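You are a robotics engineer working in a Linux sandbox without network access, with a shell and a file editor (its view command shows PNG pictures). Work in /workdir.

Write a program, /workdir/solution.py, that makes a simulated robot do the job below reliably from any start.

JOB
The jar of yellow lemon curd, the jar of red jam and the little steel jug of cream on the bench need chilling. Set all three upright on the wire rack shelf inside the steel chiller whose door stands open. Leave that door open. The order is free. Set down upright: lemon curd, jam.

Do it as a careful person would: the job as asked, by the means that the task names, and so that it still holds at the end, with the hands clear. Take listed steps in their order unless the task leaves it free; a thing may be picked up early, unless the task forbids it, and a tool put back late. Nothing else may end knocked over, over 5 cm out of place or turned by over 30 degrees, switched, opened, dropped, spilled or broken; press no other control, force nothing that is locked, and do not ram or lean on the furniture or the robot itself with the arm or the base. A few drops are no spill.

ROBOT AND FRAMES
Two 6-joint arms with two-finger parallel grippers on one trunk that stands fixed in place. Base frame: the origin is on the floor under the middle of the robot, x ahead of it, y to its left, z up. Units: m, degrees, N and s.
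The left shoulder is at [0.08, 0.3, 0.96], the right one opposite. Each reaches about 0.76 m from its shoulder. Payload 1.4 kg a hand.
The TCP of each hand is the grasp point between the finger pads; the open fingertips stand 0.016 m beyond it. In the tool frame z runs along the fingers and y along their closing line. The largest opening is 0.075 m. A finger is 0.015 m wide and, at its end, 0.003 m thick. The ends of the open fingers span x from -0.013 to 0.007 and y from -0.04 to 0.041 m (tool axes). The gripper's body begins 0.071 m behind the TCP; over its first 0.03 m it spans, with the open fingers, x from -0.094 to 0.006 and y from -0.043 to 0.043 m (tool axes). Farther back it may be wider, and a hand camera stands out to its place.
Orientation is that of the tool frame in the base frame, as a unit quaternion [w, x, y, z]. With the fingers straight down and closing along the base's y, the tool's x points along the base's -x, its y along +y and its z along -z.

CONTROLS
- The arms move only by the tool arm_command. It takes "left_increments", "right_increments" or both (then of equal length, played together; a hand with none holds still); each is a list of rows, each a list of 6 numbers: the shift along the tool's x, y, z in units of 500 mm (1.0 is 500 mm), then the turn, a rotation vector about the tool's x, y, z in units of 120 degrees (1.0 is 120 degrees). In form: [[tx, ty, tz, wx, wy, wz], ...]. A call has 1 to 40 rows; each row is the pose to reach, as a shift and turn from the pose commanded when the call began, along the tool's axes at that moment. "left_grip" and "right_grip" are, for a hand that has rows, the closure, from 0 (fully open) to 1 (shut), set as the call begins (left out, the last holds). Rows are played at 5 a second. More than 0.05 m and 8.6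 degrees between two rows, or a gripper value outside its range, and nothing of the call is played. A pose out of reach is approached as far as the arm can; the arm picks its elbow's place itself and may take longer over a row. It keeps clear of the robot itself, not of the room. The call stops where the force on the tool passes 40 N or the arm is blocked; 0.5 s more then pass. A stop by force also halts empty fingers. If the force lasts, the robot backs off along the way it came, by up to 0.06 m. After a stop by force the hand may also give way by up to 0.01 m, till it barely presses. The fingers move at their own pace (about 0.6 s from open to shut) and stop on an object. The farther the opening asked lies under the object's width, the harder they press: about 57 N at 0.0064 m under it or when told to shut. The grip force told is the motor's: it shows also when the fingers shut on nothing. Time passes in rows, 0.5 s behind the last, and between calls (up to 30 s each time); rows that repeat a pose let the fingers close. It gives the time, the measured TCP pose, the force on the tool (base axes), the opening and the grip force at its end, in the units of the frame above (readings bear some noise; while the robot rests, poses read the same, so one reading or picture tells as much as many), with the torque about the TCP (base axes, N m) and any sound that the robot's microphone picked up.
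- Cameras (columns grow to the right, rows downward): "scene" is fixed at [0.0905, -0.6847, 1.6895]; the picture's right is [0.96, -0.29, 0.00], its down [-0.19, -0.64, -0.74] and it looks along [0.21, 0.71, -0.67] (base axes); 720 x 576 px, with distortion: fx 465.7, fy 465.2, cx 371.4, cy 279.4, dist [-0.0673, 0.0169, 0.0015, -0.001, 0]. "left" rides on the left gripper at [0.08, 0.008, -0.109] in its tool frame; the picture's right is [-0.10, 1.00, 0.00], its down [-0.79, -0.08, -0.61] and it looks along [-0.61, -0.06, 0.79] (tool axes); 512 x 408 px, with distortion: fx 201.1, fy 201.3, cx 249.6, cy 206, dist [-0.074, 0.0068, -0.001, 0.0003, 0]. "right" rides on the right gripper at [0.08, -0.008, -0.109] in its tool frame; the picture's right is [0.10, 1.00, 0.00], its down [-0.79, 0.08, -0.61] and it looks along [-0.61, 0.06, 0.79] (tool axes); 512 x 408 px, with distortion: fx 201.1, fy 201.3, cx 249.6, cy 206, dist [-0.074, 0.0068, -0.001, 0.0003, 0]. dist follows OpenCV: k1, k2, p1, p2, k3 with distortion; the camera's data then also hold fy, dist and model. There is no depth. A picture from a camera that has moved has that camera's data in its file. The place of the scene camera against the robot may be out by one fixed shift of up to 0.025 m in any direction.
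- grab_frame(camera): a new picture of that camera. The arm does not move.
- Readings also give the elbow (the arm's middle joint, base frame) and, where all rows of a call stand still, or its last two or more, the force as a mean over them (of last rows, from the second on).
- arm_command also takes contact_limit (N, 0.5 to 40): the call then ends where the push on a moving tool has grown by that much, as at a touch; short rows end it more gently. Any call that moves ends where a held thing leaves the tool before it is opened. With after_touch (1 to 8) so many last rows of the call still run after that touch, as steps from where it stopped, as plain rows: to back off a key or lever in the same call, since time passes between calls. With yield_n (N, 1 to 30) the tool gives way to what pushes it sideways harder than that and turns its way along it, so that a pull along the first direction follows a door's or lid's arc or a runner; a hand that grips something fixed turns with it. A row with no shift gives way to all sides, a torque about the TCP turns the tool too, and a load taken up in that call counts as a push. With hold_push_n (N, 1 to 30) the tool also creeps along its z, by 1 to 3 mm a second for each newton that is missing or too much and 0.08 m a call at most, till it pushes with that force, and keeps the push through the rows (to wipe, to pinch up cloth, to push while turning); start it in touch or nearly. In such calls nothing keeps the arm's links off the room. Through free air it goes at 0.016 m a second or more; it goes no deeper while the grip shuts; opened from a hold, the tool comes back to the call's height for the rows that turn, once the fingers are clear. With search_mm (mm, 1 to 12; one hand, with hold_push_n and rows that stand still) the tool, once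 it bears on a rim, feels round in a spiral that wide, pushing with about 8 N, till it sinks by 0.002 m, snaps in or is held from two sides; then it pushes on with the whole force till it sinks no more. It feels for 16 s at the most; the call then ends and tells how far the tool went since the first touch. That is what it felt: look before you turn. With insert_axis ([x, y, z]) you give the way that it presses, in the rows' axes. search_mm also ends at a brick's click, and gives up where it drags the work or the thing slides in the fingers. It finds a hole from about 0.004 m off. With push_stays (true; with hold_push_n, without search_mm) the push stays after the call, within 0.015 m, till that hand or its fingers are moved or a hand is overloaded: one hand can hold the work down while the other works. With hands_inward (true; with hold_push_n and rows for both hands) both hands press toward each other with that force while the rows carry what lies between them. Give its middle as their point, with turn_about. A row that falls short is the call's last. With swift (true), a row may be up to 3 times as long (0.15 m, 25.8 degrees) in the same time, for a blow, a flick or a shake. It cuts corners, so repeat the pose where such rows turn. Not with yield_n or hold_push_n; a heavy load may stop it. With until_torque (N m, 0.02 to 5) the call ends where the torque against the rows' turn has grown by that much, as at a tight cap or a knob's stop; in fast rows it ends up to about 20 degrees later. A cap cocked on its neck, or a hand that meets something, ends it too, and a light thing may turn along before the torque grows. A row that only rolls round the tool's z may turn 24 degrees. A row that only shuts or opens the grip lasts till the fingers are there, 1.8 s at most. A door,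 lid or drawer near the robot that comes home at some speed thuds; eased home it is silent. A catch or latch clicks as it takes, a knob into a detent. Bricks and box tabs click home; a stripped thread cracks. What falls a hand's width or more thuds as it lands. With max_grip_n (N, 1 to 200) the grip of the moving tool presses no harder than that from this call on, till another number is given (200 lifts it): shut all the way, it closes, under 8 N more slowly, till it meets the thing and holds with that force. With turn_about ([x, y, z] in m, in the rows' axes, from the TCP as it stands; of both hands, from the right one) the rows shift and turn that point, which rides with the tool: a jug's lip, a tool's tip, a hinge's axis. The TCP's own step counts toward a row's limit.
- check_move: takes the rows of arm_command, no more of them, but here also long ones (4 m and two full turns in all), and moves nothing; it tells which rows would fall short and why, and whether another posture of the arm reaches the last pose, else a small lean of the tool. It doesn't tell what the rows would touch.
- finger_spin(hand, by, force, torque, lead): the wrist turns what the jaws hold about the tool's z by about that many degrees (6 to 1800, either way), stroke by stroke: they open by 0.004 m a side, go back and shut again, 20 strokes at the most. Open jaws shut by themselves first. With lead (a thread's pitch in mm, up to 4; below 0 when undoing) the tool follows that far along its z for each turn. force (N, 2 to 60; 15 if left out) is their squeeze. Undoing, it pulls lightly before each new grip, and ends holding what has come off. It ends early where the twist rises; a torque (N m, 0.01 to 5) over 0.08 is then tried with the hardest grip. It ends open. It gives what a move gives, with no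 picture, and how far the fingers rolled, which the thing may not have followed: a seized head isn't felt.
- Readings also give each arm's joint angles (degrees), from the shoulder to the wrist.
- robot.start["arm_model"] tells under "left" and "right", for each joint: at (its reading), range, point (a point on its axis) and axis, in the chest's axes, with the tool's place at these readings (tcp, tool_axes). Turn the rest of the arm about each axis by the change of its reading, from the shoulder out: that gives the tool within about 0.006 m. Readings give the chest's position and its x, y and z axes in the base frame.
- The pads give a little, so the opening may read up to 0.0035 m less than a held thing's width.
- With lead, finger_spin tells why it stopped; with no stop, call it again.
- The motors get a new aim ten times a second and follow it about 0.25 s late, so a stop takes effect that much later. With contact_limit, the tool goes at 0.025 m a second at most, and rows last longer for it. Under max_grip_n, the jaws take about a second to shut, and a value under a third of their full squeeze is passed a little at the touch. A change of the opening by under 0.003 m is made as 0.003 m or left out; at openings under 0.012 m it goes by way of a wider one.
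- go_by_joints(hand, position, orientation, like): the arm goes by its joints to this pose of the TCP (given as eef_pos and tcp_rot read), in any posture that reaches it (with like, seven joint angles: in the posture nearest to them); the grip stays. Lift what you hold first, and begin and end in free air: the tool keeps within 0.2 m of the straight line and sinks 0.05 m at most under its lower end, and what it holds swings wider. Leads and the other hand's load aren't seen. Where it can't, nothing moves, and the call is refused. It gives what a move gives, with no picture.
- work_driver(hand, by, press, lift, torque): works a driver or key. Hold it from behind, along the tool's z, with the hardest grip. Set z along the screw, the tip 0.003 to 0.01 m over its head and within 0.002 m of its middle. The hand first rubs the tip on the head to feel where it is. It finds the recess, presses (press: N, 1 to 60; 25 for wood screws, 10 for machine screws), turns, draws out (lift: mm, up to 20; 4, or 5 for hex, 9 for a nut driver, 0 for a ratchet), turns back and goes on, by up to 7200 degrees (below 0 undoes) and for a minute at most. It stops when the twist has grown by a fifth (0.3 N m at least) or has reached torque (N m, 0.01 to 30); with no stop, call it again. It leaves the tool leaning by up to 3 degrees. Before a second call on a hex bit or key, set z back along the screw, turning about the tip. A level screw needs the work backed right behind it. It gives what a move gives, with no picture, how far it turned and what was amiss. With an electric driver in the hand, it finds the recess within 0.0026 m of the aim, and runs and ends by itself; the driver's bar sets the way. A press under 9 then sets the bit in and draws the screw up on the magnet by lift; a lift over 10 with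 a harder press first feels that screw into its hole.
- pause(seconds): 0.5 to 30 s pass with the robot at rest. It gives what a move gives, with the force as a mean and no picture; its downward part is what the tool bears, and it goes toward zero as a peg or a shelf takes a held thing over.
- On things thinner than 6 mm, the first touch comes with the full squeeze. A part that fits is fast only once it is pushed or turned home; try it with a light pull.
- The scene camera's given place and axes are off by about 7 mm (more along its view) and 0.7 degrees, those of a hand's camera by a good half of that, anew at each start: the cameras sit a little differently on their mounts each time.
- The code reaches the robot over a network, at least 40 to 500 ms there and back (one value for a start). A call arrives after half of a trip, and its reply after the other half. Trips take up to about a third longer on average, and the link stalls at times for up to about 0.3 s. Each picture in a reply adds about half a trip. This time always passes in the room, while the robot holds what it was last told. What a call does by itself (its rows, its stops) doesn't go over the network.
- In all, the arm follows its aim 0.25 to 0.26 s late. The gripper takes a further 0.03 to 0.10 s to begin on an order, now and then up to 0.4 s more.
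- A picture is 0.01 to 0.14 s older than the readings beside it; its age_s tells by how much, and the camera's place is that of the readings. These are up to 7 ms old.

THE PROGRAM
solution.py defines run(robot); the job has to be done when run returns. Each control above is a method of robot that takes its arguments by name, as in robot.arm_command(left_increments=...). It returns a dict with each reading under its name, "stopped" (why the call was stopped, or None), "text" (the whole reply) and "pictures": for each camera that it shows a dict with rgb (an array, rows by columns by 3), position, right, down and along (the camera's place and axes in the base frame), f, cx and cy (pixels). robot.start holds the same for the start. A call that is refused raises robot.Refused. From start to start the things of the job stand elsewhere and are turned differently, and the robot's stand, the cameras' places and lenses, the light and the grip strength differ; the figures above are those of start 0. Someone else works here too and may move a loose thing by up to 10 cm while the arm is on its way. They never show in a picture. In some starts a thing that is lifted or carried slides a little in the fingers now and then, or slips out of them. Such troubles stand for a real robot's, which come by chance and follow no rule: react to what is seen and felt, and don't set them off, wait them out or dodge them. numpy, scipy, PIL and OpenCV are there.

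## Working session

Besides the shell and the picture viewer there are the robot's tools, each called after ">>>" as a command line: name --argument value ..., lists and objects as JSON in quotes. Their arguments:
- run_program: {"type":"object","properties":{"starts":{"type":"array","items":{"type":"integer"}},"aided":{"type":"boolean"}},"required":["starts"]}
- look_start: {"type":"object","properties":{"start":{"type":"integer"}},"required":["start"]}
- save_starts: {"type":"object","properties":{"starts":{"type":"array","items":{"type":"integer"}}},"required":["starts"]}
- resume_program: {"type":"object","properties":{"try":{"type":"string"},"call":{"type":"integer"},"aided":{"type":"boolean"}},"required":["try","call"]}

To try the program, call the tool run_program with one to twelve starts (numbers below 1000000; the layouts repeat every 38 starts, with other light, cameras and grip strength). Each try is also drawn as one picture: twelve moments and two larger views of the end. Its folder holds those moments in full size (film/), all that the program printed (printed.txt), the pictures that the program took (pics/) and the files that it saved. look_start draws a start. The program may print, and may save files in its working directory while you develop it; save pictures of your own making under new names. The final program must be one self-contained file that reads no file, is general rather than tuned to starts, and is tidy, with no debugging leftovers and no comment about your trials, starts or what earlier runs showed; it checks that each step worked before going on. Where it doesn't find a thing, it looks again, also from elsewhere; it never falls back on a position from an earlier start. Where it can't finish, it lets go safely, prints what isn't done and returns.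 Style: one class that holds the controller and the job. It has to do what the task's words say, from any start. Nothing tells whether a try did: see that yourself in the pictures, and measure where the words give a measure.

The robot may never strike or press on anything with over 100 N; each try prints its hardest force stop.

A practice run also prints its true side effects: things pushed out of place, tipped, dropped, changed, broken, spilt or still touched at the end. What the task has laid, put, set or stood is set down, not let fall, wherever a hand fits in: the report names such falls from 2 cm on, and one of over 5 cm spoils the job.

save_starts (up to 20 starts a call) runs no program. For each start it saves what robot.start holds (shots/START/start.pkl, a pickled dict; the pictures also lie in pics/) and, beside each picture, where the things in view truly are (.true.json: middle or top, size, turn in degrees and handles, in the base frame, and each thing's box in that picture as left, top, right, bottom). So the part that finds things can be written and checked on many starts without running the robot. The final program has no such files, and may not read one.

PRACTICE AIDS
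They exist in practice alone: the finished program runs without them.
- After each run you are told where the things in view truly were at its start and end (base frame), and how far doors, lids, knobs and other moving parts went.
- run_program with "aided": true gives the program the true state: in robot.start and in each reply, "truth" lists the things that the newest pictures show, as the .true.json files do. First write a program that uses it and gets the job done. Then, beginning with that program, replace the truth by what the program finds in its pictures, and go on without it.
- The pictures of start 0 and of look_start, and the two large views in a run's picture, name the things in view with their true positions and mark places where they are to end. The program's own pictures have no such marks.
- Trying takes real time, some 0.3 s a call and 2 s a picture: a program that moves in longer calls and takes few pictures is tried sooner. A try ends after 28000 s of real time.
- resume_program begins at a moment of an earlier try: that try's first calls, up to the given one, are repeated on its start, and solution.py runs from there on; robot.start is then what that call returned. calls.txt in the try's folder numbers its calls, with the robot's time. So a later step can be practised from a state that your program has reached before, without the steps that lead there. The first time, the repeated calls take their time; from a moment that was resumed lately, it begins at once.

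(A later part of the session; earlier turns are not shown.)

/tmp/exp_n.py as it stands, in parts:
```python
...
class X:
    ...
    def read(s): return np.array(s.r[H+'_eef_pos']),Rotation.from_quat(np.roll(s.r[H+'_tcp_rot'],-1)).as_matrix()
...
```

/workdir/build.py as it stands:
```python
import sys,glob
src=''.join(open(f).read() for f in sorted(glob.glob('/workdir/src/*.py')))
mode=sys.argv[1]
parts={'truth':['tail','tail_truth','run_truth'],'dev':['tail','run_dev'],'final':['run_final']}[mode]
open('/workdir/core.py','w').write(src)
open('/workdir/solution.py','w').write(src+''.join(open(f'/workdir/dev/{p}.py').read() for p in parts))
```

View /workdir/runs/074_start2012/film.png

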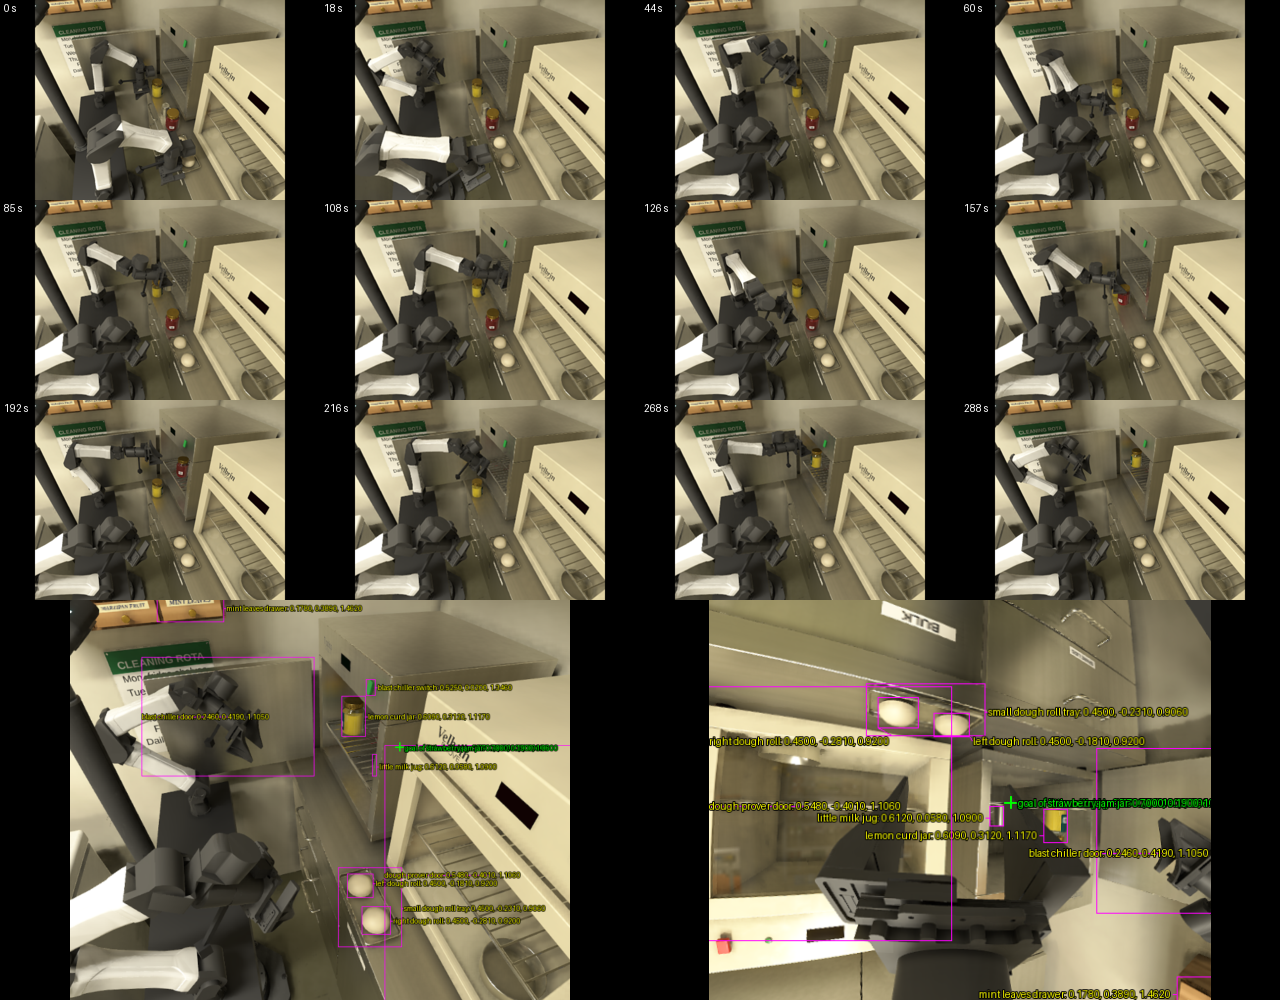

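```bash
cd /workdir && python build.py final && wc -l solution.py && awk 'length>120' solution.py | head && python -c "import ast;ast.parse(open('solution.py').read())" && cp solution.py /tmp/final_v8.py && rm -rf /tmp/src_v8 && cp -r src /tmp/src_v8 && grep -n -i -E "truth|pickle|open\(|debug|start [0-9]|trial" solution.py | head -20
```

```text
1233 solution.py
```

```bash
cd /workdir && sed -n 1,420p solution.py
```

```text
"""Sets the lemon curd, the jam and the jug of cream upright on the rack of the open chiller.

Places are kept in the room frame: its origin lies on the floor under the middle of the
chiller's front, x runs into the chiller, y to the left and z up. A pose of a hand is
[x, y, z, heading, pitch, roll]; with all angles zero the fingers point level along x.
"""
from itertools import permutations
from types import SimpleNamespace

import cv2
import numpy as np
from scipy.ndimage import map_coordinates, maximum_filter, maximum_filter1d
from scipy.spatial.transform import Rotation

UP = np.array([0.0, 0.0, 1.0])
RISE = np.array([0.0, 0.0, 1.0, 0.0, 0.0, 0.0])

# The robot.
SIDE = {"left": 1, "right": -1}
OTHER = {"left": "right", "right": "left"}
LEVEL_TOOL = np.array([[0.0, 0, 1], [0, 1, 0], [-1, 0, 0]])
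JOINT_LOW = np.array([-145.0, -88, 14, -88, -88, -118])
JOINT_HIGH = np.array([145.0, 118, 175, 88, 88, 118])
UPPER_ARM, FOREARM = 0.264, 0.2522
FULL_OPENING = 0.075
PLATE = np.array([[[-0.12, -0.43, 0.0], [0.14, 0.43, 0.9]]])
MAST = np.array([[-0.055, 0.0, 0.04, 1.7]])
SHOULDERS = np.array([[0.06, 0.3, 0.067, 1.0], [0.06, -0.3, 0.067, 1.0]])

# The furniture, as boxes from corner to corner.
BENCH, BENCH_EDGE, MID_BENCH, RACK, CEILING = 0.90, -0.13, -0.08, 1.06, 1.29
FURNITURE = np.array([
    [[-0.133, -2.0, 0.0], [0.6, 0.31, BENCH]],  # bench top
    [[-0.165, -2.0, 0.0], [0.6, 0.31, 0.83]],  # cupboards with their handles
    [[0.0, -0.251, BENCH], [0.44, -0.22, 1.40]],  # chiller: sides, roof, floor, rack, switch, door
    [[0.0, 0.22, BENCH], [0.44, 0.251, 1.40]],
    [[0.0, -0.25, CEILING], [0.44, 0.25, 1.40]],
    [[0.0, -0.25, BENCH], [0.44, 0.25, 0.95]],
    [[0.012, -0.22, 1.052], [0.44, 0.22, RACK]],
    [[-0.02, -0.19, 1.32], [0.0, -0.15, 1.37]],
    [[-0.537, 0.208, 0.92], [-0.033, 0.31, CEILING]],
    [[-2.0, 0.30, 0.0], [0.6, 0.6, 2.0]],  # wall
    [[0.008, -0.84, BENCH], [0.5, -0.331, 1.40]],  # dough prover and its handle
    [[-0.045, -0.81, 1.03], [0.01, -0.75, 1.28]],
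])
SLOT_DEPTH, SLOT_SIDES = 0.072, np.array([0.125, 0.0, -0.125])

# The ways to hold a thing. A jar is wider than the fingers open, so it is held by its lid. The jug is
# held round its body. Where the open hand has no room, the shut fingers press on the far side of the
# thing's top and draw it out. "short" is how far the grasp point stays off the thing's axis, "leeway"
# how far a handle may point from straight ahead and from straight back, and "press" how far the
# command lies under the top. Only a nearly level hand fits into the chiller.
BY_LID = SimpleNamespace(height=0.1, short=0.0, hover=0.0, opening=FULL_OPENING, squeeze=60, leeway=(np.inf, np.inf),
                         pitches=(2, 6, 20, 45, 75), rack_pitch=2, width=0.063, slack=0.0025)
BY_BODY = SimpleNamespace(height=0.038, short=0.003, hover=0.0, opening=FULL_OPENING, squeeze=10, leeway=(72, 52),
                          pitches=(11, 17, 28, 35, 45, 60, 85), rack_pitch=14, width=0.048, slack=0.005)
ON_LID = SimpleNamespace(height=0.1226, short=0.002, hover=0.014, opening=0.0, squeeze=15, leeway=(np.inf, np.inf),
                         pitches=(2,), press=0.04)
ON_RIM = SimpleNamespace(height=0.0687, short=-0.016, hover=0.014, opening=0.0, squeeze=15, leeway=(np.inf, np.inf),
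                         pitches=(19, 21, 23), press=0.022)
STROKE = 0.04
BENCH_LANE = [(0.0, 0.0), (0.03, 0.0), (0.06, 0.0), (0.085, 0.01), (0.01, 0.03)]
RACK_LANE = [(0.0, 0.0), (0.03, 0.01), (0.07, 0.014), (0.11, 0.014), (0.15, 0.014)]

# The things. "walls" and "rims" give the outline that a camera sees.
JAR = SimpleNamespace(
    radius=0.038, height=0.115, hold=BY_LID, draw=ON_LID, steady_from=0.09, doubt=(0.01, 0.008, 0.006),
    walls=[(0.0325, 0.101, 0.0325, 0.114, 5), (0.0378, 0.01, 0.0378, 0.076, 6)],
    rims=[(0.0325, 0.115, True, 14), (0.0325, 0.099, False, 14), (0.036, 0.001, False, 6)])
JUG = SimpleNamespace(
    radius=0.027, height=0.06, hold=BY_BODY, draw=ON_RIM, steady_from=0.0, doubt=(0.005, 0.004, 0.003),
    walls=[(0.0265, 0.004, 0.0229, 0.058, 10)],
    rims=[(0.0225, 0.06, True, 12), (0.0265, 0.0, False, 14)])
HANDLE = np.array([(0.027, 0.052), (0.039, 0.0515), (0.0435, 0.043), (0.042, 0.027), (0.036, 0.02), (0.029, 0.0178)])
SHAPES = {"lemon curd": JAR, "jam": JAR, "jug": JUG}
HEADINGS = np.arange(-90.0, 91.0, 6.0)
UNSAFE, MOST_TRIES, MOST_ROUNDS, MOST_KNOCKS = 10.0, 12, 30, 4


def turn(axes, degrees):
    return Rotation.from_euler(axes, degrees, degrees=True).as_matrix()


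def lattice(*spans):
    return np.stack(np.meshgrid(*spans, indexing="ij"), -1)


def ahead(frame, lead):
    """The place and axes that lie off a frame by the lead, a shift and a turn in the frame's own axes."""
    return frame[0] + frame[1] @ lead[0], frame[1] @ lead[1]


def tool_axes(poses):
    return turn("ZXY", poses[..., [3, 5, 4]]) @ LEVEL_TOOL


def make_poses(places, heading, pitch):
    """Poses without roll; the arguments are broadcast against each other."""
    return np.stack(np.broadcast_arrays(*np.moveaxis(places, -1, 0), heading, pitch, 0.0), -1)


def backed_off(poses, distance):
    """The poses from which the fingers slide straight onto a thing, or off it."""
    heading, slope = np.radians(poses[..., 3]), np.radians(np.clip(1.3 * (poses[..., 4] - 20), 0, 90))
    way = np.stack([np.cos(slope) * np.cos(heading), np.cos(slope) * np.sin(heading), -np.sin(slope)], -1)
    return poses - distance * np.concatenate([way, 0 * way], -1)


def grip_poses(hold, feet, heading, pitch):
    """The poses in which a hand holds a thing that stands at these feet."""
    return backed_off(make_poses(feet + hold.height * UP, heading, pitch), hold.short)


def foot_under(hold, poses):
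    return backed_off(poses, -hold.short)[..., :3] - hold.height * UP


def path_length(steps):
    return np.maximum(np.linalg.norm(steps[..., :3], axis=-1), np.linalg.norm(steps[..., 3:], axis=-1) / 200)


def subdivide(nodes, step):
    """Poses at most a step apart along the nodes, without the first."""
    return np.concatenate([np.linspace(a, b, int(path_length(b - a) / step) + 2)[1:] for a, b in zip(nodes, nodes[1:])])


def hand_balls(hand, opening):
    """Balls [x, y, z, radius] in the tool frame that cover the camera on its stalk, and the gripper."""
    side, half = 0.008 * SIDE[hand], opening / 2
    camera = [(x, side, -0.12, 0.01) for x in (0.015, 0.04, 0.062)] + [(0.089, side, -0.121, 0.02)]
    gripper = [(-0.0435, 0, z, 0.032) for z in (-0.105, -0.14, -0.175)]
    gripper += [(x, y, -0.079, 0.014) for x in (-0.008, -0.044, -0.08) for y in (-0.029, 0, 0.029)]
    for sign in (-1, 1):
        finger = [(-0.002, -0.002, 0.01, 0.006), (-0.003, -0.002, 0.002, 0.007), (-0.004, -0.001, -0.006, 0.008),
                  (-0.008, 0.003, -0.028, 0.012), (-0.034, 0.005, -0.036, 0.011)]
        gripper += [(x, sign * (half + y), z, radius) for x, y, z, radius in finger]
        gripper += [(x, sign * (half + 0.012), -0.057, 0.014) for x in (-0.008, -0.032, -0.056, -0.08)]
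    return np.array(camera + gripper)


def load_balls(shape):
    """Balls that cover a held thing, about its foot."""
    ring = [(np.cos(angle), np.sin(angle)) for angle in np.arange(8) * np.pi / 4]
    top = (0, 0, max(shape.height - 0.03, 0.04), 0.04)
    return np.array([(0.025 * x, 0.025 * y, 0.015, 0.015) for x, y in ring] + [top])


def arm_posture(hand, position, axes):
    """For tool poses in the base frame: how far the arm is from its limits, and balls that cover it."""
    fingers = axes[:, :, 2]
    wrist = position - 0.1666 * fingers - 0.0435 * axes[:, :, 0]
    foot = np.array([0.06, 0.3 * SIDE[hand], 0.96])
    swing = np.arctan2(wrist[:, 1] - foot[1], wrist[:, 0] - foot[0])
    out = np.stack([np.cos(swing), np.sin(swing), 0 * swing], 1)

    def along(angle):
        return np.sin(angle)[:, None] * out + np.cos(angle)[:, None] * UP

    slope = np.arctan2((fingers * out).sum(1), fingers[:, 2]) % (2 * np.pi)
    wag = np.arcsin(np.clip((fingers * np.cross(UP, out)).sum(1), -1, 1))
    wag_axis = along(slope + np.pi / 2)
    roll = np.arctan2((np.cross(wag_axis, axes[:, :, 0]) * fingers).sum(1), (wag_axis * axes[:, :, 0]).sum(1))
    shoulder, bend = foot + 0.02 * out, wrist - 0.0739 * along(slope)
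    reach, rise = ((bend - shoulder) * out).sum(1), bend[:, 2] - shoulder[:, 2]
    span = np.hypot(reach, rise)
    fold = np.arccos(np.clip((span ** 2 - UPPER_ARM ** 2 - FOREARM ** 2) / (2 * UPPER_ARM * FOREARM), -1, 1))
    lift = np.arctan2(reach, rise) - np.arctan2(FOREARM * np.sin(fold), UPPER_ARM + FOREARM * np.cos(fold))
    fold = fold + np.radians(13.76)
    joints = np.degrees(np.stack([swing, lift, fold, slope - lift - fold, wag, roll], 1))
    slack = 0.003 * np.minimum(joints - JOINT_LOW, JOINT_HIGH - joints).min(1)
    slack = np.minimum(slack, 1.5 * (UPPER_ARM + FOREARM - span))
    elbow = shoulder + UPPER_ARM * along(lift)
    knuckle = bend - 0.245 * along(lift + fold)
    centres = [shoulder + t * (elbow - shoulder) for t in (0.3, 0.55, 0.8, 1)]
    centres += [knuckle + t * (bend - knuckle) for t in (0, 0.25, 0.5, 0.75, 1)]
    centres += [wrist - 0.05 * wag_axis, wrist - 0.072 * wag_axis, (wrist + bend) / 2 - 0.04 * wag_axis]
    radii = np.array([0.042, 0.042, 0.047, 0.06, 0.06, 0.042, 0.042, 0.044, 0.046, 0.034, 0.034, 0.03])
    return slack, np.stack(centres, 1), radii


def box_distance(points, boxes):
    """Distance to the nearest box, negative inside it."""
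    nearest = np.full(points.shape[:-1], np.inf, np.float32)
    x, y, z = np.moveaxis(points, -1, 0).astype(np.float32)
    for low, high in np.asarray(boxes, np.float32):
        gaps = np.array([np.maximum(a - along, along - b) for along, a, b in zip((x, y, z), low, high)])
        nearest = np.minimum(nearest, np.sqrt((np.maximum(gaps, 0) ** 2).sum(0)) + np.minimum(gaps.max(0), 0))
    return nearest


def post_distance(points, posts):
    """Distance to the nearest upright cylinder [x, y, radius, top], negative inside it."""
    nearest = np.full(points.shape[:-1], np.inf)
    for x, y, radius, top in posts:
        beside, above = np.hypot(points[..., 0] - x, points[..., 1] - y) - radius, points[..., 2] - top
        outside = np.hypot(np.maximum(beside, 0), np.maximum(above, 0))
        nearest = np.minimum(nearest, outside + np.minimum(np.maximum(beside, above), 0))
    return nearest


def tightness(gaps, margin):
    return (np.maximum(1 - gaps / margin, 0) ** 2).sum(-1)


def handle_risk(hold, angle):
    """How much a handle at this angle from the hand's heading is in the way of the fingers."""
    angle = np.abs((angle + 180) % 360 - 180)
    return np.minimum(angle / hold.leeway[0], (180 - angle) / hold.leeway[1]) ** 6


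# Fitting a camera to the known edges of the furniture.

STEP, BRIGHT, DARK = 0, 1, 2
SOLIDS = np.array([
    [[0.002, -0.248, 0.922], [0.44, -0.222, 1.398]], [[0.002, 0.222, 0.922], [0.44, 0.248, 1.398]],
    [[0.002, -0.248, 1.292], [0.44, 0.248, 1.398]], [[0.002, -0.248, 0.922], [0.44, 0.248, 0.948]],
    [[0.012, -0.826, 0.922], [0.5, -0.337, 1.29]], [[0.033, -0.827, 0.922], [0.5, -0.333, 1.397]],
    [[-0.53, 0.217, 0.923], [-0.038, 0.244, 1.286]], [[-0.128, -2.0, 0.0], [0.6, 0.3, 0.897]]])
SWITCHES = {"green": np.array([-0.005, -0.17, 1.346]), "red": np.array([0.025, -0.75, 1.346])}


def line_points(start, end, count, kind=STEP):
    """Rows [point, direction, kind] along a straight edge."""
    start, way = np.array(start, float), np.subtract(end, start)
    return [(*(start + (i + 0.5) / count * way), *(way / np.linalg.norm(way)), kind) for i in range(count)]


def furniture_edges():
    rows = []

    def line(start, end, weight, kind=STEP):
        count = max(2, round(np.linalg.norm(np.subtract(end, start)) * weight / 0.016))
        rows.extend(line_points(start, end, count, kind))

    fronts = [(0.0, -0.25, 0.25, 0.921, 1.40, 1), (0.0, -0.22, 0.22, 0.95, 1.291, 1),  # chiller and its opening
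              (-0.002, -0.034, 0.034, 1.3325, 1.3575, 3), (0.028, -0.614, -0.546, 1.3325, 1.3575, 3),  # displays
              (0.03, -0.83, -0.33, 1.293, 1.40, 1),  # prover: panel, door and window
              (0.01, -0.828, -0.332, 0.922, 1.288, 1), (0.01, -0.78, -0.38, 0.96, 1.25, 1)]
    for x, right, left, low, high, weight in fronts:
        corners = [(x, right, low), (x, left, low), (x, left, high), (x, right, high)]
        for start, end in zip(corners, corners[1:] + corners[:1]):
            line(start, end, weight)
    for x, y in ((0.0, -0.25), (0.0, 0.25), (0.03, -0.33)):  # tops of the cabinets
        line((x, y, 1.40), (x + 0.44, y, 1.40), 0.5)
    for z in (0.922, 1.288):  # open door
        line((-0.035, 0.212, z), (-0.533, 0.212, z), 0.3)
    line((BENCH_EDGE, 0.25, BENCH), (BENCH_EDGE, -1.0, BENCH), 0.7)
    line((0.014, -0.215, 1.0565), (0.014, 0.215, 1.0565), 1, BRIGHT)  # front wire of the rack
    for radius, count in ((0.0745, 24), (0.0495, 16), (0.0245, 8)):  # fan guard
        for angle in np.arange(count) * 2 * np.pi / count:
            cos, sin = np.cos(angle), np.sin(angle)
            rows.append((0.398, radius * cos, 1.18 + radius * sin, 0, -sin, cos, DARK))
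    return np.array(rows)


def finger_edges():
    """Edges of the open fingers in the tool frame."""
    lines = [((0.006, 0.0396, 0.015), (0.006, 0.0439, -0.008), 8),
             ((0.006, 0.0445, -0.012), (0.006, 0.0569, -0.042), 10),
             ((-0.0128, 0.0375, 0.008), (-0.041, 0.0375, -0.035), 12)]
    return np.array([row for mirror in ([1, 1, 1], [1, -1, 1]) for start, end, count in lines
                     for row in line_points(np.multiply(start, mirror), np.multiply(end, mirror), count)])


EDGES, FINGER_EDGES = furniture_edges(), finger_edges()


def camera_pose(picture):
    left, _, right = np.linalg.svd(np.array([picture["right"], picture["down"], picture["along"]]).T)
    return np.array(picture["position"], float), left @ right


def make_view(picture, position, axes):
    shade = np.log(cv2.GaussianBlur(picture["rgb"].astype(np.float32), (0, 0), 0.7) + 14)
    return SimpleNamespace(
        shade=shade, grey=shade.mean(2), free=np.ones(shade.shape[:2], np.uint8), position=position, axes=axes,
        focal=np.array([picture["f"], picture["fy"]]), centre=np.array([picture["cx"], picture["cy"]]),
        dist=np.array(picture["dist"], float))


def placed_at(view, position, axes):
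    return SimpleNamespace(**{**vars(view), "position": position, "axes": axes})


def moved(view, change, pivot):
    """The view shifted by change[:3] and turned about the pivot by change[3:]."""
    spin = Rotation.from_rotvec(change[3:]).as_matrix()
    return placed_at(view, pivot + change[:3] + spin @ (view.position - pivot), spin @ view.axes)


def project(view, points):
    local = (points - view.position) @ view.axes
    depth = np.maximum(local[..., 2], 1e-3)
    x, y = local[..., 0] / depth, local[..., 1] / depth
    k1, k2, p1, p2, k3 = view.dist
    r2 = np.minimum(x * x + y * y, 5.0)
    gain = 1 + r2 * (k1 + r2 * (k2 + r2 * k3))
    bent = [x * gain + 2 * p1 * x * y + p2 * (r2 + 2 * x * x), y * gain + 2 * p2 * x * y + p1 * (r2 + 2 * y * y)]
    return np.stack(bent, -1) * view.focal + view.centre


def ray(view, pixel):
    matrix = np.array([[view.focal[0], 0, view.centre[0]], [0, view.focal[1], view.centre[1]], [0, 0, 1]])
    flat = cv2.undistortPoints(np.reshape(pixel, (1, 1, 2)).astype(float), matrix, view.dist)
    return view.axes @ np.r_[flat.ravel(), 1]


def lookup(image, pixels, order=0):
    return map_coordinates(image, [pixels[..., 1], pixels[..., 0]], order=order)


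def in_sight(view, points):
    """Which points lie in the picture, hidden neither by furniture nor by what is masked."""
    pixels = project(view, points)
    height, width = view.grey.shape
    seen = ((points - view.position) @ view.axes[:, 2] > 0.02) & (pixels.min(-1) > 3)
    seen &= (pixels[..., 0] < width - 4) & (pixels[..., 1] < height - 4) & (lookup(view.free, pixels) > 0)
    way = (view.position - points)[..., None, :] + 1e-9
    near, far = (SOLIDS[:, 0] - points[..., None, :]) / way, (SOLIDS[:, 1] - points[..., None, :]) / way
    enter, leave = np.minimum(near, far).max(-1), np.maximum(near, far).min(-1)
    return seen & ~((enter < leave) & (leave > 0) & (enter < 1)).any(-1)


def mask(view, corners, border=0):
    """Hides the hull of these points from all that reads the view."""
    corners = corners[(corners - view.position) @ view.axes[:, 2] > 0.02]
    if len(corners) > 2:
        hull = cv2.convexHull(np.clip(project(view, corners), -3000, 3000).round().astype(np.int32))
        view.free = cv2.fillConvexPoly(view.free.copy(), hull, 0)
        if border:
            cv2.polylines(view.free, [hull], True, 0, 2 * border)


def mask_own_hand(view, tcp, axes, opening):
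    half = opening / 2
    parts = [[(x, y, z) for x in (-0.094, 0.006) for y in (-0.045, 0.045) for z in (-0.063, -0.09)],
             [(x, y, z) for x in (-0.075, -0.012) for y in (-0.032, 0.032) for z in (-0.09, -0.15)]]
    for sign in (-1, 1):
        parts.append([(x, sign * y, z) for x in (-0.094, 0.006) for y in (half, half + 0.027) for z in (-0.046, -0.07)]
                     + [(x, sign * y, 0.016) for x in (-0.008, 0.006) for y in (half, half + 0.003)])
    for corners in parts:
        mask(view, tcp + np.array(corners) @ axes.T, 4)


def mask_balls(view, centres, radii):
    depths = (centres - view.position) @ view.axes[:, 2]
    for pixel, radius, depth in zip(project(view, centres), radii, depths):
        if depth > radius and np.abs(pixel).max() < 2000:
            cv2.circle(view.free, pixel.round().astype(int).tolist(), int(view.focal[0] * radius / depth) + 2, 0, -1)


def edge_profiles(view, edges, reach):
    """For each edge point: its pixel, its normal, and the picture's edges along that normal by half pixels."""
    pixels = project(view, edges[:, :3])
    tangent = project(view, edges[:, :3] + 1e-3 * edges[:, 3:6]) - pixels
    tangent /= np.linalg.norm(tangent, axis=1, keepdims=True) + 1e-9
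    normal = tangent[:, ::-1] * [-1, 1]
    spots = pixels[:, None] + np.arange(-reach - 3, reach + 3.1, 0.5)[:, None] * normal[:, None]
    spots = np.clip(spots, 3, np.array(view.grey.shape[::-1]) - 4)
    strip = np.mean([lookup(view.grey, spots + slide * tangent[:, None], 1) for slide in (-2.4, -0.8, 0.8, 2.4)], 0)
    middle, before, after = strip[:, 6:-6], strip[:, 1:-11], strip[:, 11:-1]
    kind = edges[:, 6:7]
    answer = np.select([kind == BRIGHT, kind == DARK],
                       [middle - np.maximum(before, after), np.minimum(before, after) - middle],
                       np.abs(strip[:, 8:-4] - strip[:, 4:-8]))
    answer = np.maximum(answer - 0.02, 0) * lookup(view.free, spots[:, 6:-6])
    return pixels, normal, (answer >= maximum_filter1d(answer, 5, axis=1)) * answer / (answer + 0.06)


def widen(peaks, sigma):
    reach = int(5 * sigma) + 1
    padded = np.pad(peaks, ((0, 0), (reach, reach)))
    wide = np.zeros_like(peaks)
    for shift in range(2 * reach + 1):
        weight = np.exp(-0.5 * ((shift - reach) * 0.5 / sigma) ** 2)
        np.maximum(wide, padded[:, shift:shift + peaks.shape[1]] * weight, out=wide)
    return wide


def register(view, pivot, spread, rng, edges=None):
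    """The change of the view that lays the edges best on the picture, how well they match, and their number.

    The spread tells how far the view may be off. Without edges, those of the furniture in sight are used.
    """
    change = np.zeros(6)
    for reach, blurs, scale in ((40, (6, 4, 3, 2, 1.5), 1.0), (14, (2, 1.5, 1.2), 0.25), (6, (1.0, 0.8, 0.8), 0.08)):
        now, coarse = moved(view, change, pivot), scale == 1
        seen = EDGES[in_sight(now, EDGES[:, :3])] if edges is None else edges
        if len(seen) < 30:
            return np.zeros(6), 0.0, 0
        pixels, normal, peaks = edge_profiles(now, seen, reach)
        nudged = [project(moved(view, change + 1e-4 * unit, pivot), seen[:, :3]) for unit in np.eye(6)]
        slope = ((np.array(nudged) - pixels) * normal).sum(-1) / 1e-4
        tries = rng.normal(size=(4000 if coarse else 1000, 6)) * spread * scale
        tries[0] = 0
        for blur in blurs:
            wide = widen(peaks, blur)
            wide -= wide.mean(1, keepdims=True) * coarse
            index = np.clip(np.rint(2 * (tries @ slope + reach)).astype(int), 0, wide.shape[1] - 1)
            score = wide[np.arange(len(seen)), index].sum(1) - (((change + tries) / spread) ** 2).sum(1)
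            best = tries[np.argsort(-score)[:40 if coarse else 10]]
            firmness = np.diag((0.4 * spread) ** -2) + slope @ slope.T / len(seen) / (0.35 * blur) ** 2
            scatter = rng.normal(size=(len(best) * 50, 6)) @ np.linalg.cholesky(np.linalg.inv(firmness)).T
            tries = np.concatenate([best, np.repeat(best, 50, 0) + scatter])
        change = change + best[0]
    return change, score.max() / len(seen), len(seen)


# Finding the chiller and the things.

BINS = 12
SURE = 0.15
HANDLE_TURNS = np.arange(0.0, 360.0, 6.0)


def ramp(value, low, high):
    return np.clip((value - low) / (high - low), 0, 1)


def add_features(view):
```

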